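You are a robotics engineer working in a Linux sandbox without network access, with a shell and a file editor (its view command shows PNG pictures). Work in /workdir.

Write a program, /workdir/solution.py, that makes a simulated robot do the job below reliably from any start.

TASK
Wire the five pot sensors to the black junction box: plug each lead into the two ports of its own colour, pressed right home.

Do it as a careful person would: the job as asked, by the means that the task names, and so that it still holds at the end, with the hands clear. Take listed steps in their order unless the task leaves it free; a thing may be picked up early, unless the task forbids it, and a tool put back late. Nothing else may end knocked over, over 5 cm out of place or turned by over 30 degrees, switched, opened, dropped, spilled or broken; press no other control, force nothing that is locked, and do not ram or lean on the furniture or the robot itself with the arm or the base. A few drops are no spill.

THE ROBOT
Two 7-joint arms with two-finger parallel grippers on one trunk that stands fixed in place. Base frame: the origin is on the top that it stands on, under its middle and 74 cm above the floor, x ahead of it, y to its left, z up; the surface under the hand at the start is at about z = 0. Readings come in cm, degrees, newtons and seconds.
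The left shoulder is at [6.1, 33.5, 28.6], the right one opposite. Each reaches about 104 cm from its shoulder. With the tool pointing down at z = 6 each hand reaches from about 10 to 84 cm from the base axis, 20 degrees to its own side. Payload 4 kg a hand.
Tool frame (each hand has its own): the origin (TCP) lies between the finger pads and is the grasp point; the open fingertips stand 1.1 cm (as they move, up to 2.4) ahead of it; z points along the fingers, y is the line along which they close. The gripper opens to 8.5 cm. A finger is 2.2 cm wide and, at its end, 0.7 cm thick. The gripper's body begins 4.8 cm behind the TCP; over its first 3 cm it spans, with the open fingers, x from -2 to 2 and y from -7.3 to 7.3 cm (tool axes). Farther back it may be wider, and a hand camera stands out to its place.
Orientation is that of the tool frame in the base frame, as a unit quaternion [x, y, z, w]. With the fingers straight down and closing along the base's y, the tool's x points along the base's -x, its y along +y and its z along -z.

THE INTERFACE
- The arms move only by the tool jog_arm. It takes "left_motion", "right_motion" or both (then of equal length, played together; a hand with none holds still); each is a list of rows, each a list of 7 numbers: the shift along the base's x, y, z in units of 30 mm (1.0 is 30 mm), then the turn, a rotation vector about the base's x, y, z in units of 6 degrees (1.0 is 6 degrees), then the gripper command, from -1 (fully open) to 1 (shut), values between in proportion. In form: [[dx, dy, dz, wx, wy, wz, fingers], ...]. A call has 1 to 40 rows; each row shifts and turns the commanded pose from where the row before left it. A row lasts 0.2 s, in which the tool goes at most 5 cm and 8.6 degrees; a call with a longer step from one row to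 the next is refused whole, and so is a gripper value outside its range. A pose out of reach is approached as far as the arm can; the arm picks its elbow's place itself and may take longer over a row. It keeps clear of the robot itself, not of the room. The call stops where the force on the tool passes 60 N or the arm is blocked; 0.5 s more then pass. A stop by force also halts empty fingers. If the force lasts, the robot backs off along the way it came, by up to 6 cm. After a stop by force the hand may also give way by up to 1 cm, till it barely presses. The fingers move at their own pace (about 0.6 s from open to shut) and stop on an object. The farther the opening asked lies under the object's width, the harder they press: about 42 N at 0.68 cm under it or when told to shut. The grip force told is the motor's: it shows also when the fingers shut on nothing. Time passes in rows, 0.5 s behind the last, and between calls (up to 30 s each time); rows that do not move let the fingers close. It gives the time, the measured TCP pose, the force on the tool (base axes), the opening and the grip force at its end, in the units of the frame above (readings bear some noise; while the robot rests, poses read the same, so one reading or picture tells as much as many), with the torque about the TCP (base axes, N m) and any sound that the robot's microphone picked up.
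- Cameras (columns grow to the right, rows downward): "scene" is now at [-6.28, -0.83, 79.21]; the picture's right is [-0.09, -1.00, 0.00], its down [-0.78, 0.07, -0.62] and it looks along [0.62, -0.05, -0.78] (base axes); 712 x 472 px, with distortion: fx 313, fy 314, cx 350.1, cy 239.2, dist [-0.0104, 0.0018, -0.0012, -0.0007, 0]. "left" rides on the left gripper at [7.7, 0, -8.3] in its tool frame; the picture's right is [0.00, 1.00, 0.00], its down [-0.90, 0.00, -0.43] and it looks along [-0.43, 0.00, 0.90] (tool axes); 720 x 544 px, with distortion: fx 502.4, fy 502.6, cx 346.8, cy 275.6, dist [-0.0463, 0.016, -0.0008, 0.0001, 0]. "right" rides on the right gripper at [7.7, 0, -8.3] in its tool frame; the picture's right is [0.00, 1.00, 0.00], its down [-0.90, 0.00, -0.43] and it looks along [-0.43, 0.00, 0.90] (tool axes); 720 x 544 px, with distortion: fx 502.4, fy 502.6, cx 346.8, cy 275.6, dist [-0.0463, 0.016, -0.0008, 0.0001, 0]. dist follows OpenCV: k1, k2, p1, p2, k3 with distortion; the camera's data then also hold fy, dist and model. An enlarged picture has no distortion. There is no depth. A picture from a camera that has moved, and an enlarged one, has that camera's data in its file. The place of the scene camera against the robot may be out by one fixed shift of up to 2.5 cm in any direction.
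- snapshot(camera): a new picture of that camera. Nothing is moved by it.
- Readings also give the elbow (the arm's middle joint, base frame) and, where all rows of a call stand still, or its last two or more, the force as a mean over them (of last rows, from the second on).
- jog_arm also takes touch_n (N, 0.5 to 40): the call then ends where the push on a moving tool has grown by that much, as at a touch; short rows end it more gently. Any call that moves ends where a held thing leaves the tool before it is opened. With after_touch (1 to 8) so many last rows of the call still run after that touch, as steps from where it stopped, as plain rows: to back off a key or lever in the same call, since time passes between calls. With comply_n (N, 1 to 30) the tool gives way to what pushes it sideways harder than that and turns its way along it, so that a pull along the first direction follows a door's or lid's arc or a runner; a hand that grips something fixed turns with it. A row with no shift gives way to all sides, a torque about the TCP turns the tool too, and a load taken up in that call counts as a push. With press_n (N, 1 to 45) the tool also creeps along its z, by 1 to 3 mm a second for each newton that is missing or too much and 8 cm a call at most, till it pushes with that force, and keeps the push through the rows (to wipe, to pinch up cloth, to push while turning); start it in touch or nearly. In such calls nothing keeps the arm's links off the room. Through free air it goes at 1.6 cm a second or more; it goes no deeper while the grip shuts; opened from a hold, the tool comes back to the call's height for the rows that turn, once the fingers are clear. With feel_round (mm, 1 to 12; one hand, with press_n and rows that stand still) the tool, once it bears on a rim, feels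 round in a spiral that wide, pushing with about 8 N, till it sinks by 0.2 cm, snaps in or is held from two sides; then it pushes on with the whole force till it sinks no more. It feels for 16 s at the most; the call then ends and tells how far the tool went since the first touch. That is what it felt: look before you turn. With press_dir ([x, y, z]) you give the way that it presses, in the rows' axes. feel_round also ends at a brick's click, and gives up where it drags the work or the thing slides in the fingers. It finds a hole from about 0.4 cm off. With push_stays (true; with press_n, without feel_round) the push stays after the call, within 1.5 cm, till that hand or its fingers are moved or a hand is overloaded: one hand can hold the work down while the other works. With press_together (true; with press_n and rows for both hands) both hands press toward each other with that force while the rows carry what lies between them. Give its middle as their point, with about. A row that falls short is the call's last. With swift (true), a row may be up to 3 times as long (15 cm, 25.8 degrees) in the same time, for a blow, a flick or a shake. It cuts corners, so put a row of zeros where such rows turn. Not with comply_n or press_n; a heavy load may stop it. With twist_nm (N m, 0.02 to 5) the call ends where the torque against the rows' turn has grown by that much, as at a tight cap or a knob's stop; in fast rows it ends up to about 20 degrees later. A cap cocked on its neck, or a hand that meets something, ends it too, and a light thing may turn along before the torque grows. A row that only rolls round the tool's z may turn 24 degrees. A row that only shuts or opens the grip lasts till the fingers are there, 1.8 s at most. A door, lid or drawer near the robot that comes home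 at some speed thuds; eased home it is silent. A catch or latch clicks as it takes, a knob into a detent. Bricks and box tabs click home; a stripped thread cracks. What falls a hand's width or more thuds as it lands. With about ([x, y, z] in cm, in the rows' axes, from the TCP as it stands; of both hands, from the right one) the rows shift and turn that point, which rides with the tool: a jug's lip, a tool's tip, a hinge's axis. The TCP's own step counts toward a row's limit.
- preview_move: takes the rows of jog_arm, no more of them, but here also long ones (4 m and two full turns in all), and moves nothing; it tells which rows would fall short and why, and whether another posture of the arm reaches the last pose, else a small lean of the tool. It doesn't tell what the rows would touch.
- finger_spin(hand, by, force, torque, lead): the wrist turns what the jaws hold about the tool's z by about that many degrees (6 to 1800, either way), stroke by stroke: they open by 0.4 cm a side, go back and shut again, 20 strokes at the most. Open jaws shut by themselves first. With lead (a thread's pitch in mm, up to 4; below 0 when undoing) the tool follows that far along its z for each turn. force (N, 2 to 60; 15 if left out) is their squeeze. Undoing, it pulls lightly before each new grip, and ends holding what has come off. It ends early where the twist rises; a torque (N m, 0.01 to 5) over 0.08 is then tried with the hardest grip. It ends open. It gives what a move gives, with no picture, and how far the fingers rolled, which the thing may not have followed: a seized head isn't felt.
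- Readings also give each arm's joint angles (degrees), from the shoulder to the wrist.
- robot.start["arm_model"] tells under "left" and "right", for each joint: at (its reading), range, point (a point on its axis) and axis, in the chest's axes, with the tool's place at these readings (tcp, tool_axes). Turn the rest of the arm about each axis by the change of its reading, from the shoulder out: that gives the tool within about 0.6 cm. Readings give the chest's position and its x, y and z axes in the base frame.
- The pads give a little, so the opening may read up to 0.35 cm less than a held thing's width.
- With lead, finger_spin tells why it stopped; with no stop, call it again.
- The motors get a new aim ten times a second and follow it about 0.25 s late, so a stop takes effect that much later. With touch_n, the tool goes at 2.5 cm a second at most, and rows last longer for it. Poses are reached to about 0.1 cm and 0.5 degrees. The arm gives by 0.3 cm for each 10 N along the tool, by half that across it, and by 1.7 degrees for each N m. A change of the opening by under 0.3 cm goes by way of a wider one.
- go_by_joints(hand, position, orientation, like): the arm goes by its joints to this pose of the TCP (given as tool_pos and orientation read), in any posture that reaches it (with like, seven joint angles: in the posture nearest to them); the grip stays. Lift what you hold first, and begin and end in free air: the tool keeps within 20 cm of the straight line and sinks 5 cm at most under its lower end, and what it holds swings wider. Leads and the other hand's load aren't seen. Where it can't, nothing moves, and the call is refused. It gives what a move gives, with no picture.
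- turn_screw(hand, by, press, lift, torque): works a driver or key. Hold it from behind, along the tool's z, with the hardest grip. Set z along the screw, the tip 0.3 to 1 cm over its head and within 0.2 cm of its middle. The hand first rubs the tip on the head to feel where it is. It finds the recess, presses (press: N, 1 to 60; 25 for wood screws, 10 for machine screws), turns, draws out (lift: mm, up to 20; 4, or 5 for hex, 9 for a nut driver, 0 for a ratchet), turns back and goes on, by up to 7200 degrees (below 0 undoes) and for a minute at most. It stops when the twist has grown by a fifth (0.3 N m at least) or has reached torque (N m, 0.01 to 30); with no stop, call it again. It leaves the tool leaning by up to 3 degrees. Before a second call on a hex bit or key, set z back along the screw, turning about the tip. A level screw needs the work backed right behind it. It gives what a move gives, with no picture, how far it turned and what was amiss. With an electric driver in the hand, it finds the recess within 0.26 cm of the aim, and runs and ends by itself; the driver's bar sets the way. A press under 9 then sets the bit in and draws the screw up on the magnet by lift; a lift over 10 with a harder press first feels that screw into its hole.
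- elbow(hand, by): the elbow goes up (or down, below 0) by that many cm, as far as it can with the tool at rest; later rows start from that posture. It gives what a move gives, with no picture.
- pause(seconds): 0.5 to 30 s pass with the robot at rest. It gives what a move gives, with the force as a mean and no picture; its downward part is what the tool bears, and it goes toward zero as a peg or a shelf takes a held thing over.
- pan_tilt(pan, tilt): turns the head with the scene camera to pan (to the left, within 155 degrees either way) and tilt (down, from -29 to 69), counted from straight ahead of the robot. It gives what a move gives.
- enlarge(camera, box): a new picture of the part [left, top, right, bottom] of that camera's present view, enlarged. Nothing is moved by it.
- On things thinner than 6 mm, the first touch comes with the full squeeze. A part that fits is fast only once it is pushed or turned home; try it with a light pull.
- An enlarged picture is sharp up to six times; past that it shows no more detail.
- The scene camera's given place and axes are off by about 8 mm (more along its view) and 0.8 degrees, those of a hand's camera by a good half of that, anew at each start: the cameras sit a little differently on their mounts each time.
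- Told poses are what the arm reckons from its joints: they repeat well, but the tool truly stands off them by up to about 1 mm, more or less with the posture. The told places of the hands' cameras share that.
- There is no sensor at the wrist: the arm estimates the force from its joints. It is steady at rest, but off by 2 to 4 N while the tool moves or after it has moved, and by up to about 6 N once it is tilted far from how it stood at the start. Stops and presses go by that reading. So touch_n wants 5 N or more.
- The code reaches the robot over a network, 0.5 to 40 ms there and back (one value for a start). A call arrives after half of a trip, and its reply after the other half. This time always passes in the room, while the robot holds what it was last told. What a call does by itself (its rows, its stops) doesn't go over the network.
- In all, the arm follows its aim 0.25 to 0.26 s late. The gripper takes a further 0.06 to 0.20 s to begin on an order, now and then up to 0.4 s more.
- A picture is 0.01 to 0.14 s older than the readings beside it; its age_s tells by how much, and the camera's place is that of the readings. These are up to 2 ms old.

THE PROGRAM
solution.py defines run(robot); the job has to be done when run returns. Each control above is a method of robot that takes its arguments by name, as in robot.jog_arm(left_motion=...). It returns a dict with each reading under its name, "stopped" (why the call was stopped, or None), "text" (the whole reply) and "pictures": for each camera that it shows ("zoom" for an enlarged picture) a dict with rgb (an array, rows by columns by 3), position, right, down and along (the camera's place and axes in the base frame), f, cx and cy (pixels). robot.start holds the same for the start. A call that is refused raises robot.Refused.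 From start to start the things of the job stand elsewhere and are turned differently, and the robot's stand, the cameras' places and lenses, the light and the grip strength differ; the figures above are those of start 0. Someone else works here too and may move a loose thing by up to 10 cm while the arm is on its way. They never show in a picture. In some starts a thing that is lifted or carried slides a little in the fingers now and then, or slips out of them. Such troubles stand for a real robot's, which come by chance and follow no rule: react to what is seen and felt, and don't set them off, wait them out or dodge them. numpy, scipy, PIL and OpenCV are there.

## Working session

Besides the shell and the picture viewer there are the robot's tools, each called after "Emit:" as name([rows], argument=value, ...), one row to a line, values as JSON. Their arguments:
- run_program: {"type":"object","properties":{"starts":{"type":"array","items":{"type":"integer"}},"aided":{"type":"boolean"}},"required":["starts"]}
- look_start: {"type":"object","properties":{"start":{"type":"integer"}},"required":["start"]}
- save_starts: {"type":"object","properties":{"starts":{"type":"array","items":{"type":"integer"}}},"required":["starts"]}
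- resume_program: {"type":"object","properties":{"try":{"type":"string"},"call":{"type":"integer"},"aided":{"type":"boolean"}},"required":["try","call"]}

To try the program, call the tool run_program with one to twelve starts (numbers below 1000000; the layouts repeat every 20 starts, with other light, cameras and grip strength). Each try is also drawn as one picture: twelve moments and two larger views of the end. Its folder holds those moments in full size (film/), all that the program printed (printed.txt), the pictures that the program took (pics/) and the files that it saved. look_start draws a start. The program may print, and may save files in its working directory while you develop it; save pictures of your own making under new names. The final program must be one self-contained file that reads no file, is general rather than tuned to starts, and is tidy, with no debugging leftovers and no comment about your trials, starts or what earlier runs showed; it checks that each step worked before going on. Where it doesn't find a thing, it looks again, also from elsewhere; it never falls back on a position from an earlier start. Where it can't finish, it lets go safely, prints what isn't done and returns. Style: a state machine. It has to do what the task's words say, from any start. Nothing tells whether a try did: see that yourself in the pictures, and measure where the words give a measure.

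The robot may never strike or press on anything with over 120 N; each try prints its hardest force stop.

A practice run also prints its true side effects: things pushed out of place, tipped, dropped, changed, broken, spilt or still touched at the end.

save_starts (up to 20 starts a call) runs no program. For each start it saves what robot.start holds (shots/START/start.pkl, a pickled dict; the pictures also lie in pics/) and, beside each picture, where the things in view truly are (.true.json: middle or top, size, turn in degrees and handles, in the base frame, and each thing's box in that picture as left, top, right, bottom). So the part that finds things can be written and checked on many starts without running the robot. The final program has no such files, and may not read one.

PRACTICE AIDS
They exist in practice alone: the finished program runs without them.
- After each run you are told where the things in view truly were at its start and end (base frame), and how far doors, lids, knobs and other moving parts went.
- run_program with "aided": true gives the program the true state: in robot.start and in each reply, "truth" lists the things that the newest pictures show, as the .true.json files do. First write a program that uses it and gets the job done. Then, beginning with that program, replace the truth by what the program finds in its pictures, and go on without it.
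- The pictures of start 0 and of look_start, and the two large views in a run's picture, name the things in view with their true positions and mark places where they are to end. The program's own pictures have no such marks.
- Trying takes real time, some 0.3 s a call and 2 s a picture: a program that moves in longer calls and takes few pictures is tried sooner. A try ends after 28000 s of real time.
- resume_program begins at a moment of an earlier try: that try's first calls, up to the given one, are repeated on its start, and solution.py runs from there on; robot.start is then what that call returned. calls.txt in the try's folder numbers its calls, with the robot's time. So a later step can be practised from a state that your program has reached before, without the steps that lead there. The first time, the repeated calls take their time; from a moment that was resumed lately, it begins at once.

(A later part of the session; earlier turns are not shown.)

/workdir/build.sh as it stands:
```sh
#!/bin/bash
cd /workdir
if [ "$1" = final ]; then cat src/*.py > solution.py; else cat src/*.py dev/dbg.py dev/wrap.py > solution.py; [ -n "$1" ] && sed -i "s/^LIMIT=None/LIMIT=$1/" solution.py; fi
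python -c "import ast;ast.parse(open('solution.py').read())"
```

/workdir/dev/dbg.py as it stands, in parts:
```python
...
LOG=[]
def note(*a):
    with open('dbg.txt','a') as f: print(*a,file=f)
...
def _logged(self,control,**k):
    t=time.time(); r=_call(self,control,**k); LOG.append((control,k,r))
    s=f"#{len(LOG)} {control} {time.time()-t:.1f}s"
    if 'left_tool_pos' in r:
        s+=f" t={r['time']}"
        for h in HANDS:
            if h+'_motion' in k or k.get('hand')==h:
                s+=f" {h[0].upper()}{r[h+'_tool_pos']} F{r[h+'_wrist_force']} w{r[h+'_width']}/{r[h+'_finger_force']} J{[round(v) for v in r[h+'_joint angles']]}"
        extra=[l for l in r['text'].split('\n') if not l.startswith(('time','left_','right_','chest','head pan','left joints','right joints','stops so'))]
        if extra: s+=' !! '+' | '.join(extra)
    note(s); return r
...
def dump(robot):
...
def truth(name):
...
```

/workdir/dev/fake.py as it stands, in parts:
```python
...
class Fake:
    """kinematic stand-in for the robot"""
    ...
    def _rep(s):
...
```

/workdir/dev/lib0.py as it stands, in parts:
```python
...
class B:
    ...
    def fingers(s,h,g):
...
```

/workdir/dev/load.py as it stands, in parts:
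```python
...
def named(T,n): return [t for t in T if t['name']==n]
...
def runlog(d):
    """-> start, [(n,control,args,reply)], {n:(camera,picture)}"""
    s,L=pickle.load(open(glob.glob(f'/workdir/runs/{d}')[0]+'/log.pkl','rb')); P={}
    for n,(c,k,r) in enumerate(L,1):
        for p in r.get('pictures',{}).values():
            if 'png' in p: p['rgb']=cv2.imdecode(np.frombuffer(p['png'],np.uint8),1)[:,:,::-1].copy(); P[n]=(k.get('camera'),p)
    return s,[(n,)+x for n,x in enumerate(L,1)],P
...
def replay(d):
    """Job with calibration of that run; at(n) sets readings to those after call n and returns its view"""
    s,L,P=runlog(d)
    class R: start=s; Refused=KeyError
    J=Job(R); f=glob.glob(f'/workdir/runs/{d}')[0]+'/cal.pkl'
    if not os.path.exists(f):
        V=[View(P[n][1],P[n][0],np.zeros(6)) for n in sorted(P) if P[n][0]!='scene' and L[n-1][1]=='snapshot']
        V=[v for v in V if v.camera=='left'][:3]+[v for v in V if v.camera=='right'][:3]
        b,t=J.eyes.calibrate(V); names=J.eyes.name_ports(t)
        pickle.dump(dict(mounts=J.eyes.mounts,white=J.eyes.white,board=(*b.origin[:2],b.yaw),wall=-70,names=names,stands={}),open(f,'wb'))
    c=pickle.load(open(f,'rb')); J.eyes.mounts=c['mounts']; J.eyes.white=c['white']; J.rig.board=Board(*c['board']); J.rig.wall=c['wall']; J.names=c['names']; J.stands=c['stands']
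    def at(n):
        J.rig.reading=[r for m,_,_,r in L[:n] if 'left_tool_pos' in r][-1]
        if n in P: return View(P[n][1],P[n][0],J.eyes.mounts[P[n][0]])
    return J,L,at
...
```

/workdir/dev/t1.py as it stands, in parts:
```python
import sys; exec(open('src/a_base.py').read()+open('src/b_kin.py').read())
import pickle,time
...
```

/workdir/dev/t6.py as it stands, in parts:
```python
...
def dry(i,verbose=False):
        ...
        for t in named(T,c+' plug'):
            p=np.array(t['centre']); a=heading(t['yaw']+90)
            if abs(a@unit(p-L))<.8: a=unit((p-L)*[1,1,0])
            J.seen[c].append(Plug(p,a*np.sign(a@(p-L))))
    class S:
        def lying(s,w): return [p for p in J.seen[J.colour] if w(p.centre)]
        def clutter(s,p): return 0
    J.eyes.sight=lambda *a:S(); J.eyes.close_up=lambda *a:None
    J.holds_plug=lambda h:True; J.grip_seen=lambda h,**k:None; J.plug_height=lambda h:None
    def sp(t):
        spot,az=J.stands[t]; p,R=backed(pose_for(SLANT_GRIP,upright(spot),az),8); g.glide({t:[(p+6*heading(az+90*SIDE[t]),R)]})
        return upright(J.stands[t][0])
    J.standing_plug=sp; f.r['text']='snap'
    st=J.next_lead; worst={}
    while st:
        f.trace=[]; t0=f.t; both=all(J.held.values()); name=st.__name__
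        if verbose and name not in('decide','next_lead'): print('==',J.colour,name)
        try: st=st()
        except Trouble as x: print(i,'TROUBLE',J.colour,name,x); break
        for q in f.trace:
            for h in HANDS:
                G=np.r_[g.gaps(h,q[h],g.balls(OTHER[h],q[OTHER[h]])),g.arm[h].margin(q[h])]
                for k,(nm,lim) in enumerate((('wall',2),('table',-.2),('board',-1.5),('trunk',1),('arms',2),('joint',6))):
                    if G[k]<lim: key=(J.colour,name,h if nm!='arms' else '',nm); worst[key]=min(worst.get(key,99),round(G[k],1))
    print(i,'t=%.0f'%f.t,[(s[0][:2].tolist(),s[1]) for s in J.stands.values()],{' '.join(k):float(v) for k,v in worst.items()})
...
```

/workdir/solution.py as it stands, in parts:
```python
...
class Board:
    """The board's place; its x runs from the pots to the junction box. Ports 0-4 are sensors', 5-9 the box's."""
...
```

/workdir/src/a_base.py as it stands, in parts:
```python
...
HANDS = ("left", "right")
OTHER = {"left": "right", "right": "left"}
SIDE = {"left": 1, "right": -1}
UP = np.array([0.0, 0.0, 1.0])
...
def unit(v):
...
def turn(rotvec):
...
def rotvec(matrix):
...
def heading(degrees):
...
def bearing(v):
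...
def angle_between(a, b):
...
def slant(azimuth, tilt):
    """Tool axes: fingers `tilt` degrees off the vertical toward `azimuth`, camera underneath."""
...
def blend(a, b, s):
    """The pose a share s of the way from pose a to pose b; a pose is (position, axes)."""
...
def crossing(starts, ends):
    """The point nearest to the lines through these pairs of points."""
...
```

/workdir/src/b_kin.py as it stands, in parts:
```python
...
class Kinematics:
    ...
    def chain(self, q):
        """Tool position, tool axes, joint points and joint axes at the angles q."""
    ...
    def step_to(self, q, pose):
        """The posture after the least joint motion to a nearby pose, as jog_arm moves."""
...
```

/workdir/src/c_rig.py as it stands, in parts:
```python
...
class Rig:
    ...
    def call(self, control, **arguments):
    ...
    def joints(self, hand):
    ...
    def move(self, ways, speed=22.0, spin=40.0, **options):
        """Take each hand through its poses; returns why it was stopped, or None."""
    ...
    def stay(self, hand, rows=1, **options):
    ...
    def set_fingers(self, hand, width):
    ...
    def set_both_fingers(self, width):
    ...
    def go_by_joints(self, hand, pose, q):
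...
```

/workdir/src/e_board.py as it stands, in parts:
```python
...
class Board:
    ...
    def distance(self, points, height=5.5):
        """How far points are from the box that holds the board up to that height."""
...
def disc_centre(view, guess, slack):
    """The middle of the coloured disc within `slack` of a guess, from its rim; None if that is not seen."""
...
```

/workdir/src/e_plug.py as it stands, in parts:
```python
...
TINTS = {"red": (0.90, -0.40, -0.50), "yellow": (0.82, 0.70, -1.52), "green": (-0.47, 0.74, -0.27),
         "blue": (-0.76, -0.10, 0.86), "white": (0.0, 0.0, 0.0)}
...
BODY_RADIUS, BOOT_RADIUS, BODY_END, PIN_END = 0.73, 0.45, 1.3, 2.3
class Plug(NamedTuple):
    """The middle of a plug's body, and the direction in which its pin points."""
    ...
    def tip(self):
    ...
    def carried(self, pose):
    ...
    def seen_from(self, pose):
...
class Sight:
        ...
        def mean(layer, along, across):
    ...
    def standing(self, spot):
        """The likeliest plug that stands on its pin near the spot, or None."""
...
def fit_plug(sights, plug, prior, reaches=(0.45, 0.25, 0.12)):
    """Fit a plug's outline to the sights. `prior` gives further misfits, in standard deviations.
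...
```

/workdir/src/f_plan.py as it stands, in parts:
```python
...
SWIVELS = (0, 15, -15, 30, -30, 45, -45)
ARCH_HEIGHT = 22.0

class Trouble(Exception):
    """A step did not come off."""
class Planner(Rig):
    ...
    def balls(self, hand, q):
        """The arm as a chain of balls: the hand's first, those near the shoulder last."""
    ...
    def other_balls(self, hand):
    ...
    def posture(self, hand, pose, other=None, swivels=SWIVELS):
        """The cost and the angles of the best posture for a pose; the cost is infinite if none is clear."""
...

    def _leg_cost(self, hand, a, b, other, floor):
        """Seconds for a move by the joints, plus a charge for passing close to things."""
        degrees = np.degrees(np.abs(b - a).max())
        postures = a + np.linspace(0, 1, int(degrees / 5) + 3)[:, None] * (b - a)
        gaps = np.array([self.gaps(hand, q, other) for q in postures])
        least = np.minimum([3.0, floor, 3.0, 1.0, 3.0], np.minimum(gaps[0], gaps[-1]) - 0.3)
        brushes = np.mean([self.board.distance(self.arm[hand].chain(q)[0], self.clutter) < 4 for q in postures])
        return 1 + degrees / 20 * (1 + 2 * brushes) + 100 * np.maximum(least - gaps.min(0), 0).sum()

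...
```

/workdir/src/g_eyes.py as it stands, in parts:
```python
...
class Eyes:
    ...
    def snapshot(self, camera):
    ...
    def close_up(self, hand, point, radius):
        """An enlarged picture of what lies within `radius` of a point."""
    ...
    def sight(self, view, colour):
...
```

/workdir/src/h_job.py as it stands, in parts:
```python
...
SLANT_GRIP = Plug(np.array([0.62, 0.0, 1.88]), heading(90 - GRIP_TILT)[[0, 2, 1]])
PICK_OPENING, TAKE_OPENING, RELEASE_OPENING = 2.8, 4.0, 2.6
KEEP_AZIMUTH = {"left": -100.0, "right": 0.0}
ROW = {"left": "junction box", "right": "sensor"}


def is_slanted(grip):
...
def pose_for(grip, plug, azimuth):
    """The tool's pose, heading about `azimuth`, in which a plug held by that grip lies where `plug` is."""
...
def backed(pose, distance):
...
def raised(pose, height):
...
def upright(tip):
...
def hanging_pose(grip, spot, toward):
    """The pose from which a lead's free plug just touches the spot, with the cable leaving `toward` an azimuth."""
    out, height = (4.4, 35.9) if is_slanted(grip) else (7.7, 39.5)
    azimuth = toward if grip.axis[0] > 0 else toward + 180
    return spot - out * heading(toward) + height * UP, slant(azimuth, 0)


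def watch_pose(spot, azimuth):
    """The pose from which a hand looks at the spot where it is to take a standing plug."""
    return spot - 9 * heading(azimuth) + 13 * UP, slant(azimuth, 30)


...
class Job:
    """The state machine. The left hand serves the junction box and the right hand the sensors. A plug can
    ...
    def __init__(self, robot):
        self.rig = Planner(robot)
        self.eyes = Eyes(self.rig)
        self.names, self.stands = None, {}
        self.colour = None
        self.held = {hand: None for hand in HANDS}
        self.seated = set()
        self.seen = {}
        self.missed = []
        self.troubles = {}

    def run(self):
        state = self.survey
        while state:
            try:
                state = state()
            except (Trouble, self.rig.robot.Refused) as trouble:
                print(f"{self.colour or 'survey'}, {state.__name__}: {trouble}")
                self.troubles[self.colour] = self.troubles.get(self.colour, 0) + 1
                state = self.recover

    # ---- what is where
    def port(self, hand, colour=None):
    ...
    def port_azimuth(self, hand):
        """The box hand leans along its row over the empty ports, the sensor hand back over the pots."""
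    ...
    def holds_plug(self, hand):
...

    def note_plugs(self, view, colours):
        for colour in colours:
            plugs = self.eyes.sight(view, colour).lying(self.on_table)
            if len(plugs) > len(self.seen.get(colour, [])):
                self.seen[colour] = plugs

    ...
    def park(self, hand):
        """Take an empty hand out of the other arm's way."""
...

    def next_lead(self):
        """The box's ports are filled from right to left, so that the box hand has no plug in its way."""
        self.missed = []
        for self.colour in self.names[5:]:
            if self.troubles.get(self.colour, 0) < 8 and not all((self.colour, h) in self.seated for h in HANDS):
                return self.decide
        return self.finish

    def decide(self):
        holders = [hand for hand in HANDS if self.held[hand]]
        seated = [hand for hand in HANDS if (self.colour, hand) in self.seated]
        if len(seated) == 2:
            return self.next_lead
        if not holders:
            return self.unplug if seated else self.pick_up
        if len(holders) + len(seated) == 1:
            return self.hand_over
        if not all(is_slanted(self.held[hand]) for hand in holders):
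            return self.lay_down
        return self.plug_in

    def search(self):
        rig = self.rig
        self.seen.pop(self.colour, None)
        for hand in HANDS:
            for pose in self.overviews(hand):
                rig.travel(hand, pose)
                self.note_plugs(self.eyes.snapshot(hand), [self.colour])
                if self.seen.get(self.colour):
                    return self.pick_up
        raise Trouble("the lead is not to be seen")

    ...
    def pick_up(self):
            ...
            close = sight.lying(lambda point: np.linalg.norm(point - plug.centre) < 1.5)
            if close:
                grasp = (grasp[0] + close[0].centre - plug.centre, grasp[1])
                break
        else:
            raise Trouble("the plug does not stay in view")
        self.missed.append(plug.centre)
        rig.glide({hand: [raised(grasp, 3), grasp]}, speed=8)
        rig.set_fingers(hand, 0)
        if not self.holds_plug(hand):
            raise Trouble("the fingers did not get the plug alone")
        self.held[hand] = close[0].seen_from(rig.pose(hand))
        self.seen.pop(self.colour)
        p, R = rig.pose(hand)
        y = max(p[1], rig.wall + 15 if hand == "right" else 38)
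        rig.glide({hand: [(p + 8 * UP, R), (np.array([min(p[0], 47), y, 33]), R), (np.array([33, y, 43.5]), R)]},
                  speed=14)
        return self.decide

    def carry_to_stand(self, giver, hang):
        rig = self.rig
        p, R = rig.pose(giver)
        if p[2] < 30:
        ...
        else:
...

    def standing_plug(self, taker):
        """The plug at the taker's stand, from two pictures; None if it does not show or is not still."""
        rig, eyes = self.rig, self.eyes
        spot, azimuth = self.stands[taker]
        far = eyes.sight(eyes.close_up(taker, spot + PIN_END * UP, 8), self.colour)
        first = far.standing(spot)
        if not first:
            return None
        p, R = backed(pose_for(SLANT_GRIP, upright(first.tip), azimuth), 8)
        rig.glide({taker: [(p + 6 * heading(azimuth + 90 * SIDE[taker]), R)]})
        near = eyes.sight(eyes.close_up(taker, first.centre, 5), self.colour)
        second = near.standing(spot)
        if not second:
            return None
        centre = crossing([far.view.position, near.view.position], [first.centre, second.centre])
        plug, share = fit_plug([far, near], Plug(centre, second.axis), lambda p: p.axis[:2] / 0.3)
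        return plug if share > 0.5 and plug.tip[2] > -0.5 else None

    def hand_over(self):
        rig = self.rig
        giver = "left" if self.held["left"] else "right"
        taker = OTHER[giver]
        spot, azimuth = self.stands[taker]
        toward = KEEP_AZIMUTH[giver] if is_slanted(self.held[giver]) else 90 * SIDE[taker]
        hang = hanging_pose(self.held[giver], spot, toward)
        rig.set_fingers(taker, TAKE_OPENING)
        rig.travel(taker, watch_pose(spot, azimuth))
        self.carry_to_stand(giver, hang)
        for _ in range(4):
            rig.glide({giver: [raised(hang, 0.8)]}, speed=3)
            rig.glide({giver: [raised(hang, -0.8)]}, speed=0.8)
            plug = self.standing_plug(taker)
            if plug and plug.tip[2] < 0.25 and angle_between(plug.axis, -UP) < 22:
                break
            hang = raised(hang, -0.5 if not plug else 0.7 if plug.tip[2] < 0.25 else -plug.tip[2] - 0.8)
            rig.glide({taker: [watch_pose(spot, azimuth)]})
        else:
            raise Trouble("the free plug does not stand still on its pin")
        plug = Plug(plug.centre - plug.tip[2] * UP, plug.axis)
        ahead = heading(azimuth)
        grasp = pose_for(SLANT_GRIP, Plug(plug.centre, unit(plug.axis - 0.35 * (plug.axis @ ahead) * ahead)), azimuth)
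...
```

```bash
cd /workdir && cp -r src src_v1 && python - <<'E'
p='src/f_plan.py'; s=open(p).read()
i=s.index("    def _leg_cost(")
s=s[:i]+'''    def _leg_cost(self, hand, a, b, other, floor, anchor):
        """Seconds for a move by the joints, plus a charge for passing close to things or pulling a lead taut."""
        degrees = np.degrees(np.abs(b - a).max())
        shares = np.linspace(0, 1, int(degrees / 5) + 3)[:, None]
        postures = a + shares * (b - a)
        gaps = np.array([self.gaps(hand, q, other) for q in postures])
        least = np.minimum([3.0, floor, 3.0, 1.0, 3.0], np.minimum(gaps[0], gaps[-1]) - 0.3)
        path = np.array([self.arm[hand].chain(q)[0] for q in postures])
        excess = np.maximum(least - gaps.min(0), 0).sum()
        if anchor is not None:
            excess += max(np.linalg.norm(path - anchor, axis=1).max() - TETHER, 0)
        stray = np.linalg.norm(path - path[0] - shares * (path[-1] - path[0]), axis=1).max()
        sag = min(path[0, 2], path[-1, 2]) - path[:, 2].min()
        brushes = np.mean(self.board.distance(path, self.clutter) < 4)
        return 1 + degrees / 20 * (1 + 2 * brushes) + 100 * excess + 3 * max(stray - 15, sag - 3.5, 0)

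    def route(self, hand, pose, floor, swivels, anchor):
        """Postures that lead to a pose with the hand at least `floor` over the table on the way."""
        other, start = self.other_balls(hand), self.joints(hand)
        goal = self.posture(hand, pose, other, swivels)[1]
        if goal is None:
            raise Trouble(f"the {hand} hand cannot reach {np.round(pose[0])}")
        best = (self._leg_cost(hand, start, goal, other, floor, anchor), [goal])
        if best[0] > 1.5 + np.degrees(np.abs(goal - start).max()) / 20:
            here, height = self.pose(hand), max(floor + 3, ARCH_HEIGHT + 9)
            home = np.array([33.0, 24.0 * SIDE[hand], max(height, 28)])
            stations = [(np.r_[p[:2], max(p[2], height)], R) for p, R in (here, blend(here, pose, 0.5), pose)]
            stations += [(home, R) for R in (here[1], pose[1])]
            first, middle, last, home_first, home_last = [self.posture(hand, s, other)[1] for s in stations]
            for vias in ([first], [middle], [last], [home_first], [home_last], [first, last], [first, middle, last],
                         [first, home_last], [home_first, last], [home_first, home_last]):
                if all(q is not None for q in vias):
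                    way = [start, *vias, goal]
                    cost = sum(self._leg_cost(hand, a, b, other, floor, anchor) for a, b in zip(way, way[1:]))
                    best = min(best, (cost, way[1:]), key=lambda option: option[0])
        if best[0] > 150:
            raise Trouble(f"the {hand} hand has no clear way to {np.round(pose[0])}")
        return best[1]

    def glide(self, ways, **options):
        stopped = self.move(ways, **options)
        if stopped:
            raise Trouble(f"the move was stopped: {stopped}")

    def travel(self, hand, pose, floor=8.0, swivels=SWIVELS, anchor=None):
        """Go to a pose in a sound posture; `anchor` is where the far end of a lead in this hand is fixed."""
        here = self.pose(hand)
        if np.linalg.norm(pose[0] - here[0]) < 8 and np.linalg.norm(rotvec(pose[1] @ here[1].T)) < np.radians(15):
            return self.glide({hand: [pose]})
        route = self.route(hand, pose, floor, swivels, anchor)
        for q in route:
            station = pose if q is route[-1] else self.arm[hand].chain(q)[:2]
            try:
                stopped = self.go_by_joints(hand, station, q)
            except self.robot.Refused:
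                stopped = self.move({hand: [station]})
            if stopped:
                raise Trouble(f"the {hand} hand was stopped: {stopped}")
'''
s=s.replace("ARCH_HEIGHT = 22.0","ARCH_HEIGHT, TETHER = 13.0, 34.0")
open(p,'w').write(s)

p='src/h_job.py'; s=open(p).read()
s=s.replace("(4.4, 35.9) if is_slanted(grip) else (7.7, 39.5)","(4.4, 36.3) if is_slanted(grip) else (7.7, 39.7)")
s=s.replace('''        self.seated = set()
''','''        self.seated, self.proud = set(), set()
''')
s=s.replace('''        self.troubles = {}

    def run(self):
        state = self.survey
        while state:
            try:
                state = state()
            except (Trouble, self.rig.robot.Refused) as trouble:
                print(f"{self.colour or 'survey'}, {state.__name__}: {trouble}")
                self.troubles[self.colour] = self.troubles.get(self.colour, 0) + 1
                state = self.recover
''','''        self.troubles, self.failures = Counter(), Counter()
        self.inspections = 0

    def run(self):
        state = self.survey
        while state:
            try:
                state = state()
            except (Trouble, self.rig.robot.Refused) as trouble:
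                print(f"{self.colour or 'board'}, {state.__name__}: {trouble}")
                self.troubles[self.colour] += 1
                self.failures[state] += 1
                if state == self.finish:
                    break
                state = self.recover if self.troubles[self.colour] < 2 * PATIENCE else self.finish
        self.report()

    def report(self):
        missing = [f"the {colour} lead's {ROW[hand]} plug" for colour in TINTS for hand in HANDS
                   if (colour, hand) not in self.seated - self.proud]
        print("Not pressed home: " + ", ".join(missing) if missing else "All ten plugs are pressed home.")
''')
s=s.replace('''ROW = {"left": "junction box", "right": "sensor"}
''','''ROW = {"left": "junction box", "right": "sensor"}
PATIENCE = 7
''')
i=s.index("    def next_lead("); j=s.index("    def search(")
s=s[:i]+'''    def next_lead(self):
        """The box's ports are filled from right to left, so that the box hand has no plug in its way."""
        self.missed = []
        self.failures.clear()
        for self.colour in self.names[5:]:
            if self.troubles[self.colour] < PATIENCE and not self.ends() <= self.seated - self.proud:
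                return self.decide
        self.colour = None
        return self.inspect if self.inspections < 3 else self.finish

    def decide(self):
        holders, seated = self.holders(), self.ends() & self.seated
        if self.troubles[self.colour] >= PATIENCE or max(self.failures.values(), default=0) >= 2 and holders:
            return self.set_down if holders else self.next_lead
        if not holders:
            if len(seated) == 2 and not seated & self.proud:
                return self.next_lead
            return self.unplug if seated else self.pick_up
        if len(holders) + len(seated) == 1:
            return self.hand_over
        if not all(is_slanted(self.held[hand]) for hand in holders):
            return self.lay_down
        return self.carry_to_port

'''+s[j:]
s=s.replace('''    def note_plugs(self''','''    def holders(self):
        return [hand for hand in HANDS if self.held[hand]]

    def ends(self):
        return {(self.colour, hand) for hand in HANDS}

    def anchor(self, hand):
        """Where the other end of the lead in this hand is held or plugged in; None if it is free."""
        other = OTHER[hand]
        if self.held[other]:
            return self.rig.pose(other)[0]
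        return self.port(other) + 3 * UP if (self.colour, other) in self.seated else None

    def note_plugs(self''')
s=s.replace('''        self.seen.pop(self.colour)
        p, R = rig.pose(hand)
        y = max(p[1], rig.wall + 15 if hand == "right" else 38)
        rig.glide({hand: [(p + 8 * UP, R), (np.array([min(p[0], 47), y, 33]), R), (np.array([33, y, 43.5]), R)]},
                  speed=14)
        return self.decide
''','''        self.seen.pop(self.colour)
        p, R = rig.pose(hand)
        y = max(p[1], rig.wall + 15 if hand == "right" else 38)
        rig.glide({hand: [(p + 8 * UP, R), (np.array([min(p[0], 47), y, 33]), R), (np.array([33, y, 43.5]), R)]},
                  speed=14)
        return self.decide
''')
i=s.index("    def carry_to_stand(")
s=s[:i]+'''    def standing_plug(self, taker):
        """The plug at the taker's stand, from two pictures; None if it does not show or is not still."""
        rig, eyes = self.rig, self.eyes
        spot, azimuth = self.stands[taker]
        far = eyes.sight(eyes.close_up(taker, spot + PIN_END * UP, 8), self.colour)
        first = far.standing(spot)
        if not first:
            return None
        p, R = backed(pose_for(SLANT_GRIP, upright(first.tip), azimuth), 8)
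        rig.glide({taker: [(p + 6 * heading(azimuth + 90 * SIDE[taker]), R)]})
        near = eyes.sight(eyes.close_up(taker, first.centre, 5), self.colour)
        second = near.standing(spot)
        if not second:
            return None
        centre = crossing([far.view.position, near.view.position], [first.centre, second.centre])
        plug, share = fit_plug([far, near], Plug(centre, second.axis), lambda p: p.axis[:2] / 0.3)
        if share < 0.5 or plug.tip[2] < -0.5:
            return None
        if plug.tip[2] > 0.6:
            return plug
        return fit_plug([far, near], plug, lambda p: [p.tip[2] / 0.01, *p.axis[:2] / 0.3], (0.15,))[0]

    def hand_over(self):
        rig = self.rig
        giver = self.holders()[0]
        taker = OTHER[giver]
        spot, azimuth = self.stands[taker]
        toward = KEEP_AZIMUTH[giver] if is_slanted(self.held[giver]) else 90 * SIDE[taker]
        hang, watch = hanging_pose(self.held[giver], spot, toward), watch_pose(spot, azimuth)
        rig.set_fingers(taker, TAKE_OPENING)
        rig.travel(taker, watch)
        if rig.pose(giver)[0][2] < 30:
            rig.glide({giver: [raised(hang, -3), raised(hang, 1.5)]}, speed=12)
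        else:
            rig.travel(giver, raised(hang, 4), floor=34)
        for _ in range(4):
            rig.glide({giver: [raised(hang, 0.8)]}, speed=3)
            rig.glide({giver: [raised(hang, -0.8)]}, speed=0.8)
            self.check_grip(giver)
            plug = self.standing_plug(taker)
            if plug and plug.tip[2] < 0.6 and angle_between(plug.axis, -UP) < 22:
                break
            hang = raised(hang, -0.5 if not plug else 0.7 if plug.tip[2] < 0.6 else -plug.tip[2] - 0.3)
            rig.glide({taker: [watch]})
        else:
            raise Trouble("the free plug does not stand still on its pin")
        ahead = heading(azimuth)
        grasp = pose_for(SLANT_GRIP, Plug(plug.centre, unit(plug.axis - 0.35 * (plug.axis @ ahead) * ahead)), azimuth)
        rig.glide({taker: [backed(grasp, 5)]})
        rig.glide({taker: [grasp]}, speed=6)
        self.take(taker, plug)
        rig.glide({taker: [raised(backed(grasp, 5), 2), watch]})
        aside = np.array([spot[0], spot[1] + 13 * SIDE[taker], 17])
        rig.travel(taker, (aside, slant(KEEP_AZIMUTH[taker], 0)), anchor=self.anchor(taker))
        return self.decide

    def check_grip(self, hand):
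        if not self.holds_plug(hand):
            raise Trouble(f"the {hand} hand does not hold the plug alone")

    def take(self, hand, plug):
        """Shut the fingers on a plug; they centre it and square it up between them."""
        self.rig.set_fingers(hand, 0)
        self.check_grip(hand)
        centre, axis = plug.seen_from(self.rig.pose(hand))
        self.held[hand] = Plug(centre * [1, 0, 1], unit(axis * [1, 0, 1]))

    def lay_down(self):
        """The hand with the poorer grip lays its plug on its stand, to take it anew from there."""
        rig = self.rig
        hand = max(HANDS, key=lambda h: angle_between(self.held[h].axis, SLANT_GRIP.axis))
        keeper, spot, R = OTHER[hand], self.stands[hand][0], rig.pose(hand)[1]
        down = resting_pose(self.held[hand], spot, R)
        aside = np.array([spot[0], spot[1] + 23 * SIDE[keeper], 19]), slant(KEEP_AZIMUTH[keeper], 0)
        rig.glide({keeper: [blend(rig.pose(keeper), aside, 0.5), aside],
                   hand: [raised(rig.pose(hand), -6), raised(down, 14), raised(down, 2)]})
        rig.glide({hand: [down]}, speed=5)
        self.held[hand] = None
        rig.set_fingers(hand, TAKE_OPENING)
        rig.glide({hand: [raised(down, 7), (down[0] + [0, 8 * SIDE[hand], 13], R)]})
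        return self.decide

    def port_pose(self, hand, offset):
        """The pose that has the tip of the hand's plug at that offset from its port."""
        return pose_for(self.held[hand] or SLANT_GRIP, upright(self.port(hand) + offset), self.port_azimuth(hand))

    def approach_pose(self, hand):
        return backed(self.port_pose(hand, 2 * UP), 16 if hand == "left" else 13)

    def tip_height(self, hand):
        return (self.held[hand].carried(self.rig.pose(hand)).tip - self.port(hand))[2]

    def carry_to_port(self):
        rig = self.rig
        hand = self.holders()[0]
        if self.held[OTHER[hand]]:
            wait = (self.port("left") + rig.board.axes @ [-23, -5, 15], slant(KEEP_AZIMUTH["right"], 0))
            ways = {"left": [self.approach_pose("left")], "right": [wait]}
            for h, sideways in (("left", 9), ("right", -4)):
                p, R = blend(rig.pose(h), ways[h][0], 0.3)
                ways[h].insert(0, (np.array([p[0], p[1] + sideways, max(p[2], 19)]), R))
            rig.glide(ways)
        else:
            rig.travel(hand, self.approach_pose(hand), anchor=self.anchor(hand))
        self.check_grip(hand)
        self.track_board(self.eyes.snapshot(hand))
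        rig.clutter = ARCH_HEIGHT
        rig.glide({hand: [self.port_pose(hand, 2 * UP)]}, speed=14)
        return self.push_in

    def track_board(self, view):
        return None

    def port_seen(self, hand):
        """Where the port's hole is from where it was thought to be; also notes if the plug has slid in the fingers."""
        view = self.eyes.close_up(hand, self.port(hand) + 3 * UP, 5.5)
        grip = self.held[hand]
        lag = self.eyes.sight(view, self.colour).lag(grip.carried(self.rig.pose(hand)))
        if lag is not None and abs(lag) > 0.3:
            self.held[hand] = Plug(grip.centre - lag * grip.axis, grip.axis)
        centre = disc_centre(view, self.port(hand), 0.7)
        return lag, None if centre is None else centre - self.port(hand)

    def sweep_port(self, hand, aim, start):
        """Touch down beside the hole and circle it, to push any cable off; returns the height of the touch."""
        rig = self.rig
        beside = aim + 0.95 * heading(start)
        rig.glide({hand: [self.port_pose(hand, beside + 0.8 * UP)]}, speed=5)
        rig.move({hand: [self.port_pose(hand, beside - 0.6 * UP)]}, speed=1.2, touch_n=6)
        level = self.tip_height(hand)
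        over = aim + (level + 0.08) * UP
        circle = [self.port_pose(hand, over + 1.2 * heading(start + angle)) for angle in range(0, 391, 30)]
        rig.move({hand: circle + [self.port_pose(hand, over)]}, speed=3, touch_n=12)
        rig.glide({hand: [self.port_pose(hand, over + 0.05 * UP)]}, speed=3)
        return level

    def push_in(self):
        rig = self.rig
        hand = self.holders()[0]
        azimuth = self.port_azimuth(hand)
        for ahead, side in ((0, 90), (0, -90), (0.6, 90), (-0.6, -90)):
            self.port_seen(hand)
            level = self.sweep_port(hand, ahead * heading(azimuth), azimuth + side)
            self.check_grip(hand)
            reply = rig.stay(hand, 3, press_n=24, press_dir=[0, 0, -1], feel_round=5)
            if level - self.tip_height(hand) > 0.8:
                return self.let_go
            rig.glide({hand: [raised(rig.pose(hand), 2 - self.tip_height(hand))]}, speed=4)
        raise Trouble(f"the plug does not go into the {ROW[hand]} port")

    def plug_lag(self, eye, hand, colour=None):
        """How far the plug in a port stands off it, as that camera sees it; None if it does not show."""
        plug = Plug(self.port(hand, colour) + BODY_END * UP, -UP)
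        return self.eyes.sight(self.eyes.close_up(eye, plug.centre + UP, 4), colour or self.colour).lag(plug)

    def let_go(self):
        rig = self.rig
        hand = self.holders()[0]
        self.check_grip(hand)
        self.held[hand] = None
        self.seated.add((self.colour, hand))
        self.failures.clear()
        rig.set_fingers(hand, RELEASE_OPENING)
        home = rig.pose(hand)
        rig.glide({hand: [backed(home, 5)]}, speed=10)
        if (self.plug_lag(hand, hand) or 0) > PROUD:
            self.proud.add((self.colour, hand))
        rig.glide({hand: [backed(home, 18 if hand == "left" else 14)]})
        if hand == "left":
            self.park(hand)
        return self.decide

    def unplug(self):
        """Draw a plug out again: one that stands proud, or the only one of its lead that is in."""
        rig = self.rig
        hand = min(self.ends() & self.proud or self.ends() & self.seated)[1]
        self.troubles[self.colour] += 1
        self.park(OTHER[hand])
        rig.set_fingers(hand, PICK_OPENING)
        rig.travel(hand, self.approach_pose(hand))
        self.track_board(self.eyes.snapshot(hand))
        rig.glide({hand: [backed(self.port_pose(hand, -UP), 5)]}, speed=14)
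        depth = (PIN_END - BODY_END - max(self.plug_lag(hand, hand) or 0, 0)) * UP
        rig.glide({hand: [self.port_pose(hand, -depth)]}, speed=6)
        self.seated.discard((self.colour, hand))
        self.proud.discard((self.colour, hand))
        self.take(hand, upright(self.port(hand) - depth))
        rig.glide({hand: [self.port_pose(hand, 2 * UP)]}, speed=3)
        if self.anchor(hand) is not None:
            return self.push_in
        rig.glide({hand: [self.approach_pose(hand)]})
        return self.recover

    def recover(self):
        """Take stock of what the hands still hold, and bring them to where the next step can begin."""
        rig = self.rig
        rig.call("pause", seconds=1)
        for hand in HANDS:
            if not (self.held[hand] and self.holds_plug(hand)):
                self.held[hand] = None
                rig.set_fingers(hand, PICK_OPENING)
            pose = rig.pose(hand)
            if pose[0][2] < 15:
                clear = backed(raised(pose, 2 if self.held[hand] else 0), 6)
                rig.move({hand: [raised(pose, 2 if self.held[hand] else 0), clear,
                                 raised(clear, max(17 - clear[0][2], 0))]}, speed=10)
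        if not self.names:
            return self.survey if self.troubles[None] < 3 else self.finish
        if not self.colour:
            return self.next_lead
        holders = self.holders()
        if len(holders) == 1:
            self.park(OTHER[holders[0]])
            if self.anchor(holders[0]) is None and rig.pose(holders[0])[0][2] < 35:
                self.lift(holders[0])
        return self.decide

    def lift(self, hand):
        """Raise a lead on the hand's own side till its free end hangs clear."""
        p, R = self.rig.pose(hand)
        R = turn(np.cross(R[:, 2], -UP) / np.sinc(angle_between(R[:, 2], -UP) / 180)) @ R
        self.rig.glide({hand: [(np.array([min(p[0], 45), p[1], 40]), R), (np.array([33, 28 * SIDE[hand], 43.5]), R)]},
                       speed=12)

    def set_down(self):
        """Lay what the hands hold on the table before the board."""
        rig = self.rig
        self.failures.clear()
        downs = {}
        for hand in self.holders():
            R = slant(KEEP_AZIMUTH[hand], 0) if is_slanted(self.held[hand]) else rig.pose(hand)[1]
            downs[hand] = resting_pose(self.held[hand], rig.board.origin + rig.board.axes @ [-17, 12 * SIDE[hand], 0], R)
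        rig.glide({hand: [raised(down, np.clip(rig.pose(hand)[0][2], 16, 26)), raised(down, 2)]
                   for hand, down in downs.items()}, speed=12)
        rig.move({hand: [down] for hand, down in downs.items()}, speed=4)
        self.held = {hand: None for hand in HANDS}
        rig.set_both_fingers(TAKE_OPENING)
        rig.glide({hand: [raised(down, 16)] for hand, down in downs.items()})
        return self.decide

    def inspect(self):
        """Look at every plug once more, since later leads may have tugged at it."""
        rig = self.rig
        self.inspections += 1
        unseen = set(self.seated)
        for eye, swing in (("right", 0), ("left", -55), ("right", 35)):
            if unseen:
                self.park(OTHER[eye])
                middle = upright(rig.board.ports.mean(0))
                rig.travel(eye, backed(pose_for(SLANT_GRIP, middle, rig.board.yaw + swing), 22))
                self.track_board(self.eyes.snapshot(eye))
            for colour, hand in sorted(unseen):
                self.plug_lag(eye, hand, colour)
        return self.finish

    def finish(self):
        if self.holders():
            self.set_down()
        for hand in HANDS:
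            self.park(hand)


def run(robot):
    Job(robot).run()
'''
s=s.replace('''def watch_pose(''','''def resting_pose(grip, spot, axes):
    """The pose with these axes in which a held plug lies just over the table, its boot at the spot."""
    plug = grip.carried((np.zeros(3), axes))
    return np.r_[(spot - PIN_END * plug.axis - plug.centre)[:2], max(2.7, 0.3 - plug.tip[2])], axes


def watch_pose(''')
s=s.replace("PATIENCE = 7\n","PROUD = 0.4\nPATIENCE = 7\n")
s=s.replace('''        rig.set_fingers(hand, 0)
        if not self.holds_plug(hand):
            raise Trouble("the fingers did not get the plug alone")
        self.held[hand] = close[0].seen_from(rig.pose(hand))
''','''        self.take(hand, close[0])
''')
open(p,'w').write(s)
p='src/a_base.py'; s=open(p).read()
s="from collections import Counter\n"+s
open(p,'w').write(s)
E
grep -n "resting_pose" -A3 src/h_job.py | head -8
```

```text
45:def resting_pose(grip, spot, axes):
46-    """The pose with these axes in which a held plug lies just over the table, its boot at the spot."""
47-    plug = grip.carried((np.zeros(3), axes))
48-    return np.r_[(spot - PIN_END * plug.axis - plug.centre)[:2], max(2.7, 0.3 - plug.tip[2])], axes
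--
362:        down = resting_pose(self.held[hand], spot, R)
363-        aside = np.array([spot[0], spot[1] + 23 * SIDE[keeper], 19]), slant(KEEP_AZIMUTH[keeper], 0)
364-        rig.glide({keeper: [blend(rig.pose(keeper), aside, 0.5), aside],
```

```bash
cd /workdir && sed -i 's/its boot at the spot/its pin at the spot/' src/h_job.py && cat > dev/wrap.py <<'E'


import traceback, functools, base64, zlib
def _short(v):
    if isinstance(v,Plug): return f"Plug({v.centre},{v.axis})"
    if isinstance(v,(list,tuple)): return '['+', '.join(_short(x) for x in v)+']'
    if callable(v): return v.__name__
    if isinstance(v,(float,np.floating)): return f"{v:.2f}"
    return str(v)
def _truths(J,c=None):
    t=truth(f"{c or J.colour} plug") or []
    return ' '.join(f"{p['centre']}t{p.get('tilt')}" for p in t)
def enc(v):
    if isinstance(v,Plug): return ('@P',v.centre,v.axis)
    if isinstance(v,Board): return ('@B',*v.origin[:2],v.yaw)
    if isinstance(v,Counter): return ('@C',{(k.__name__ if callable(k) else k):n for k,n in v.items()})
    if isinstance(v,dict): return {k:enc(x) for k,x in v.items()}
    if isinstance(v,list): return [enc(x) for x in v]
    if isinstance(v,set): return set(v)
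    return v
def dec(v):
    if isinstance(v,tuple) and v and isinstance(v[0],str) and v[0][0]=='@':
        return Plug(*v[1:]) if v[0]=='@P' else Board(*v[1:]) if v[0]=='@B' else Counter(v[1])
    if isinstance(v,dict): return {k:dec(x) for k,x in v.items()}
    if isinstance(v,list): return [dec(x) for x in v]
    return v
STATES=[]
def _snap(J,name):
    STATES.append((len(LOG)+BASE,name,pickle.dumps(enc(dict(job={k:v for k,v in J.__dict__.items() if k not in('rig','eyes')},
      rig={k:v for k,v in J.rig.__dict__.items() if k not in('robot','reading','arm')},
      eyes={k:v for k,v in J.eyes.__dict__.items() if k not in('rig','first')})))))
def _traced(name,state):
    f=getattr(Job,name)
    @functools.wraps(f)
    def g(self,*a,**k):
        if state:
            note(f"== {self.colour} {name} held={ {h:_short(p) for h,p in self.held.items() if p} }"); _snap(self,name)
        try: r=f(self,*a,**k)
        except Exception as x:
            note(f"** {name} raised {type(x).__name__}: {x}"); raise
        if not state:
            c=[x for x in a if isinstance(x,str) and x in TINTS]
            note(f"-- {name}{[x for x in a if isinstance(x,str)]} -> {_short(r)} TRUTH {_truths(self,*c)}")
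        return r
    setattr(Job,name,g)
for _n in 'survey search pick_up hand_over lay_down carry_to_port push_in let_go unplug recover finish inspect set_down'.split():
    if hasattr(Job,_n): _traced(_n,True)
for _n in 'standing_plug port_seen plug_lag sweep_port track_board'.split():
    if hasattr(Job,_n): _traced(_n,False)
LIMIT=None
RESUME=None
import os,re
START=int((re.findall(r'start(\d+)',os.getcwd()) or [-1])[-1]); note(os.getcwd(),START)
FIRST={}
_next=Job.next_lead
def next_lead(self):
    if LIMIT and len(self.seated)>=2*LIMIT: self.colour=None; return self.inspect
    for c in FIRST.get(START,[]):
        if not all((c,h) in self.seated for h in HANDS) and self.troubles.get(c,0)<3: self.colour=c; self.missed=[]; return self.decide
    return _next(self)
Job.next_lead=next_lead
class _Proxy:
    def __init__(s,robot,start): s._r=robot; s.start=start
    def __getattr__(s,k): return getattr(s._r,k)
def run(robot):
    global BASE
    if RESUME:
        start,BASE,name,blob=pickle.loads(zlib.decompress(base64.b64decode(RESUME)))
        for p in start['pictures'].values(): p['rgb']=np.zeros(p['rgb'],np.uint8)
        now=robot.start; robot=_Proxy(robot,start); J=Job(robot); d=dec(pickle.loads(blob))
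        J.__dict__.update(d['job']); J.rig.__dict__.update(d['rig']); J.eyes.__dict__.update(d['eyes']); J.failures.clear()
        if 'left_tool_pos' in now: J.rig.reading=now
        else: J.rig.reading=start['_reading']
        survey=J.survey
        def first(): J.survey=survey; return getattr(J,name)
        J.survey=first
    else: J=Job(robot)
    try: J.run()
    except Exception: print(traceback.format_exc()[-900:])
    finally:
        dump(robot); b=J.rig.board; pickle.dump(STATES,open('states.pkl','wb'))
        pickle.dump(dict(mounts=J.eyes.mounts,white=J.eyes.white,board=b and (*b.origin[:2],b.yaw),wall=J.rig.wall,names=J.names,stands=J.stands,base=BASE),open('cal.pkl','wb'))
E
sed -i 's/^LOG=\[\]/LOG=[]; BASE=0/; s/s=f"#{len(LOG)} /s=f"#{len(LOG)+BASE} /' dev/dbg.py
cat > dev/resume.py <<'E'
# python dev/resume.py RUN CALL [state]  -> embeds that moment into solution.py (run build.sh first)
import sys,pickle,glob,zlib,base64
d=glob.glob(f'/workdir/runs/{sys.argv[1]}')[0]; n=int(sys.argv[2])
start,L=pickle.load(open(d+'/log.pkl','rb')); base=pickle.load(open(d+'/cal.pkl','rb')).get('base',0)
S=[s for s in pickle.load(open(d+'/states.pkl','rb')) if s[0]==n][-1]
start=dict(start); start.pop('truth',None); start['pictures']={k:dict(p,rgb=p['rgb'].shape) for k,p in start['pictures'].items()}
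r=[r for _,_,r in L[:n-base] if 'left_tool_pos' in r][-1]; start['_reading']={k:v for k,v in r.items() if k not in('pictures','truth')}
blob=base64.b64encode(zlib.compress(pickle.dumps((start,n,sys.argv[3] if len(sys.argv)>3 else S[1],S[2])))).decode()
s=open('/workdir/solution.py').read().replace('\nRESUME=None\n',f'\nRESUME="{blob}"\n'); open('/workdir/solution.py','w').write(s); print('resume',S[1],n)
E
python - <<'E'
p='/workdir/dev/t6.py'; s=open(p).read()
s=s.replace("J.holds_plug=lambda h:True; J.grip_seen=lambda h,**k:None; J.plug_height=lambda h:None","""J.holds_plug=lambda h:bool(g.grip[h]==1); J.port_seen=lambda h:None; J.plug_lag=lambda *a:0.; J.track_board=lambda v:None; J.eyes.snapshot=lambda c:None
    sw=J.sweep_port; J.sweep_port=lambda *a:sw(*a)+1; f.pause=lambda **k:f._rep()""")
s=s.replace("        for q in f.trace:","""        for q in f.trace:
            P={h:g.arm[h].chain(q[h])[0] for h in HANDS}
            if both and all(J.held.values()): worst[('tether',name)]=max(worst.get(('tether',name),0),round(np.linalg.norm(P['left']-P['right'])))""")
open(p,'w').write(s)
E
cd dev && time python t6.py 2>&1 | cut -c1-330
```

```text
0 t=605 [([31.0, -3.0], -105), ([31.0, 16.0], 40)] {'tether carry_to_port': 33.0, 'tether push_in': 27.0, 'yellow let_go right trunk': -4.9, 'blue pick_up right trunk': -4.8}
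1 t=566 [([31.0, -3.0], -105), ([31.0, 16.0], 40)] {'tether carry_to_port': 31.0, 'tether push_in': 27.0}
2 t=588 [([31.0, -3.0], -105), ([31.0, 16.0], 40)] {'tether carry_to_port': 34.0, 'tether push_in': 27.0}
3 t=566 [([31.0, -3.0], -105), ([31.0, 16.0], 40)] {'tether carry_to_port': 32.0, 'tether push_in': 27.0}
4 t=565 [([31.0, -3.0], -105), ([31.0, 16.0], 40)] {'tether carry_to_port': 33.0, 'tether push_in': 27.0}
5 t=596 [([31.0, -3.0], -105), ([31.0, 16.0], 40)] {'tether carry_to_port': 33.0, 'tether push_in': 27.0}
6 t=604 [([31.0, -3.0], -105), ([31.0, 16.0], 40)] {'tether carry_to_port': 33.0, 'tether push_in': 27.0, 'green let_go right trunk': -6.5, 'red pick_up right trunk': -5.3, 'red hand_over right trunk': -5.3}
7 t=593 [([31.0, -3.0], -105), ([31.0, 16.0], 40)] {'tether carry_to_port': 33.0, 'tether push_in': 27.0}
8 t=603 [([31.0, -3.0], -105), ([28.0, 16.0], 50)] {'tether carry_to_port': 35.0, 'tether push_in': 27.0}
9 t=564 [([31.0, 3.0], -120), ([31.0, 16.0], 40)] {'tether carry_to_port': 31.0, 'tether push_in': 27.0}
10 t=594 [([31.0, -3.0], -105), ([31.0, 16.0], 40)] {'tether carry_to_port': 33.0, 'tether push_in': 27.0}
11 t=565 [([31.0, 3.0], -120), ([31.0, 16.0], 40)] {'green pick_up right joint': 5.6, 'green hand_over right joint': 5.6, 'tether carry_to_port': 30.0, 'tether push_in': 27.0}
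12 t=568 [([31.0, -3.0], -105), ([31.0, 16.0], 40)] {'tether carry_to_port': 33.0, 'tether push_in': 27.0}
13 t=560 [([31.0, -3.0], -105), ([31.0, 16.0], 40)] {'tether carry_to_port': 31.0, 'tether push_in': 27.0}
14 t=607 [([31.0, -3.0], -105), ([28.0, 16.0], 50)] {'tether carry_to_port': 34.0, 'tether push_in': 27.0}
15 t=601 [([31.0, -3.0], -105), ([31.0, 16.0], 40)] {'tether carry_to_port': 33.0, 'tether push_in': 27.0}
16 t=569 [([31.0, -3.0], -105), ([31.0, 16.0], 40)] {'tether carry_to_port': 33.0, 'tether push_in': 27.0, 'blue pick_up right wall': 1.5}
17 t=566 [([31.0, -3.0], -105), ([31.0, 16.0], 40)] {'tether carry_to_port': 32.0, 'tether push_in': 27.0}
18 t=589 [([31.0, -3.0], -105), ([31.0, 16.0], 40)] {'tether carry_to_port': 34.0, 'tether push_in': 27.0}
19 t=588 [([31.0, -3.0], -105), ([31.0, 16.0], 40)] {'tether carry_to_port': 34.0, 'tether push_in': 27.0}
real	1m45.060s
user	1m44.728s
sys	0m0.200s
```

```bash
cd /workdir/dev && python - <<'E'
s=open('t6.py').read()
s=s.replace("        for q in f.trace:\n            P=","""        if verbose and name=='carry_to_port' and both:
            for q in f.trace[::3]:
                P={h:g.arm[h].chain(q[h])[0] for h in HANDS}; print('      ',P['left'].round(),P['right'].round(),round(np.linalg.norm(P['left']-P['right'])),'gap %.1f'%g.gaps('left',q['left'],g.balls('right',q['right']))[4])
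        for q in f.trace:\n            P=""")
open('t6.py','w').write(s)
E
python t6.py 8 | grep -A11 "carry_to_port" | grep -v "joints\|jog" | head -60; python t6.py 6 | grep -B12 -A4 "green let_go" | tail -18
```

```text
== green carry_to_port
       [29. 21. 35.] [28.  3. 17.] 26 gap 7.6
       [37. 28. 32.] [32. -3. 19.] 35 gap 23.4
       [47. 23. 27.] [37. -5. 19.] 30 gap 20.0
       [56. 17. 23.] [41. -6. 19.] 28 gap 17.6
       [57. 15. 21.] [41. -6. 19.] 27 gap 16.5
       [59. 11. 14.] [41. -6. 19.] 25 gap 14.9
       [60.  9. 10.] [41. -6. 19.] 25 gap 15.1
== green push_in
--
== green carry_to_port
== green push_in
== green let_go
--
== red carry_to_port
       [31. 11. 17.] [27. -3. 35.] 23 gap 4.0
       [37. 20. 19.] [30. -6. 31.] 30 gap 18.1
       [48. 22. 21.] [36. -4. 24.] 28 gap 19.1
       [55. 21. 23.] [39. -1. 19.] 28 gap 17.5
       [56. 18. 19.] [39. -1. 19.] 26 gap 15.6
       [58. 14. 12.] [39. -1. 19.] 25 gap 15.1
== red push_in
--
== red carry_to_port
== red push_in
== red let_go
--
== white carry_to_port
       [31. 11. 17.] [27. -3. 35.] 23 gap 3.9
       [36. 21. 19.] [29. -5. 31.] 30 gap 17.7
       [46. 25. 21.] [34. -1. 24.] 28 gap 19.2
       [53. 26. 23.] [38.  3. 19.] 28 gap 17.5
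       [54. 23. 19.] [38.  3. 19.] 26 gap 15.6
       [56. 19. 12.] [38.  3. 19.] 25 gap 15.1
== white push_in
--
== white carry_to_port
== white push_in
== white let_go
--
== yellow carry_to_port
       [29. 21. 35.] [28.  3. 17.] 26 gap 7.5
       [35. 30. 32.] [30.  1. 19.] 33 gap 21.4
       [44. 31. 27.] [33.  4. 19.] 30 gap 19.6
       [51. 30. 23.] [36.  7. 19.] 28 gap 17.5
       [52. 27. 19.] [36.  7. 19.] 26 gap 15.6
       [54. 23. 12.] [36.  7. 19.] 25 gap 15.1
== yellow push_in
--
== yellow carry_to_port
== yellow push_in
== yellow let_go
--
== blue carry_to_port
       [29. 21. 35.] [28.  3. 17.] 26 gap 7.5
       [34. 31. 32.] [29.  2. 19.] 33 gap 20.9
       [43. 34. 27.] [32.  7. 19.] 30 gap 19.7
       [49. 34. 23.] [34. 12. 19.] 28 gap 17.1
       [51. 31. 19.] [34. 12. 19.] 26 gap 15.5
       [52. 27. 12.] [34. 12. 19.] 25 gap 12.6
  jog right [51. -1.  8.] [ 79.  47.  47. 115. 100.  -8.  32.] elbow [13. -3. 57.]
  jog right [48. -1. 12.] [ 91.  46.  61. 118. 112. -16.  19.] elbow [ 6. -2. 57.]
  jog right [43. -2. 19.] [110.  44.  83. 120. 128. -29.   5.] elbow [-3. -5. 59.]
== red pick_up
--
== None inspect
  jog left [40. 48. 30.] [-69.  18. -59.  96.  16.  75. -73.] elbow [10. 45. 69.]
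  joints right [43. -2. 26.] [ 60.  13.   4. 112.  43.  40.  99.] 15 deg elbow [ 11. -25.  70.]
  joints right [ 36. -24.  30.] [-50.  12. -77. 105.  12.  73. 150.] 110 deg elbow [ 10. -40.  70.]
  joints left [44. 29. 28.] [ -6.   7.   2. 107. -20.  61. -88.] 63 deg elbow [11. 34. 70.]
  joints left [47.  9. 26.] [  70.   13.   62.  119.  -57.   40. -100.] 76 deg elbow [10. 24. 69.]
  joints left [44. 29. 28.] [ -6.   7.   2. 107. -20.  61. -88.] 76 deg elbow [11. 34. 70.]
  joints left [40. 48. 30.] [-69.  18. -59.  96.  16.  75. -73.] 63 deg elbow [10. 45. 69.]
  joints right [46. -9. 26.] [  91.   11.   76.  123.  -52.   30. -117.] 267 deg elbow [  7. -24.  70.]
== None finish
  jog left [40. 48. 30.] [-69.  18. -59.  96.  16.  75. -73.] elbow [10. 45. 69.]
  joints right [ 36. -24.  30.] [-50.  12. -77. 105.  12.  73. 150.] 267 deg elbow [ 10. -40.  70.]
6 t=604 [([31.0, -3.0], -105), ([31.0, 16.0], 40)] {'tether carry_to_port': 33.0, 'tether push_in': 27.0, 'green let_go right trunk': -6.5, 'red pick_up right trunk': -5.3, 'red hand_over right trunk': -5.3}
```

```bash
cd /workdir/dev && cat > t8.py <<'E'
from fake import *
for off in (22,35,45,55):
    out=[];gaps=[];dev=[]
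    for i in range(20):
        f=Fake(i,False); J=Job(f); g=J.rig; b=named(f.T,'sensor bar')[0]; g.board=Board(*b['centre'][:2],b['yaw']-90); g.wall=-45
        J.names='red yellow green blue white green red white yellow blue'.split(); A=g.arm['right']
        for c in TINTS:
            J.colour=c; yaw=g.board.yaw
            az=min(yaw, bearing(J.port('right') - 18 * heading(yaw) - A.points[1]) - off)
            J.port_azimuth=lambda h:az
            cost,q=g.posture('right',J.approach_pose('right'))
            a,bb=J.approach_pose('right'),J.port_pose('right',-UP)
            for s in np.linspace(0,1,12): q=A.step_to(q,blend(a,bb,s))
            out.append(np.degrees(q[5])); gaps.append(g.gaps('right',q,None)[[0,3]]); dev.append(az-yaw)
    print(off,'J6',np.percentile(out,[0,5,25,50]).round(),'wall,trunk',np.min(gaps,0).round(1),'az-yaw',np.percentile(dev,[0,25,50]).round())
E
python t8.py
```

```text
22 J6 [ 4. 11. 21. 28.] wall,trunk [5.9 7.1] az-yaw [-4.  0.  0.]
35 J6 [ 4.  9. 18. 26.] wall,trunk [5.9 7.1] az-yaw [-17.   0.   0.]
45 J6 [10. 12. 20. 24.] wall,trunk [6.1 7. ] az-yaw [-27.  -3.   0.]
55 J6 [17. 19. 24. 31.] wall,trunk [6.2 6.6] az-yaw [-37. -13.  -3.]
```

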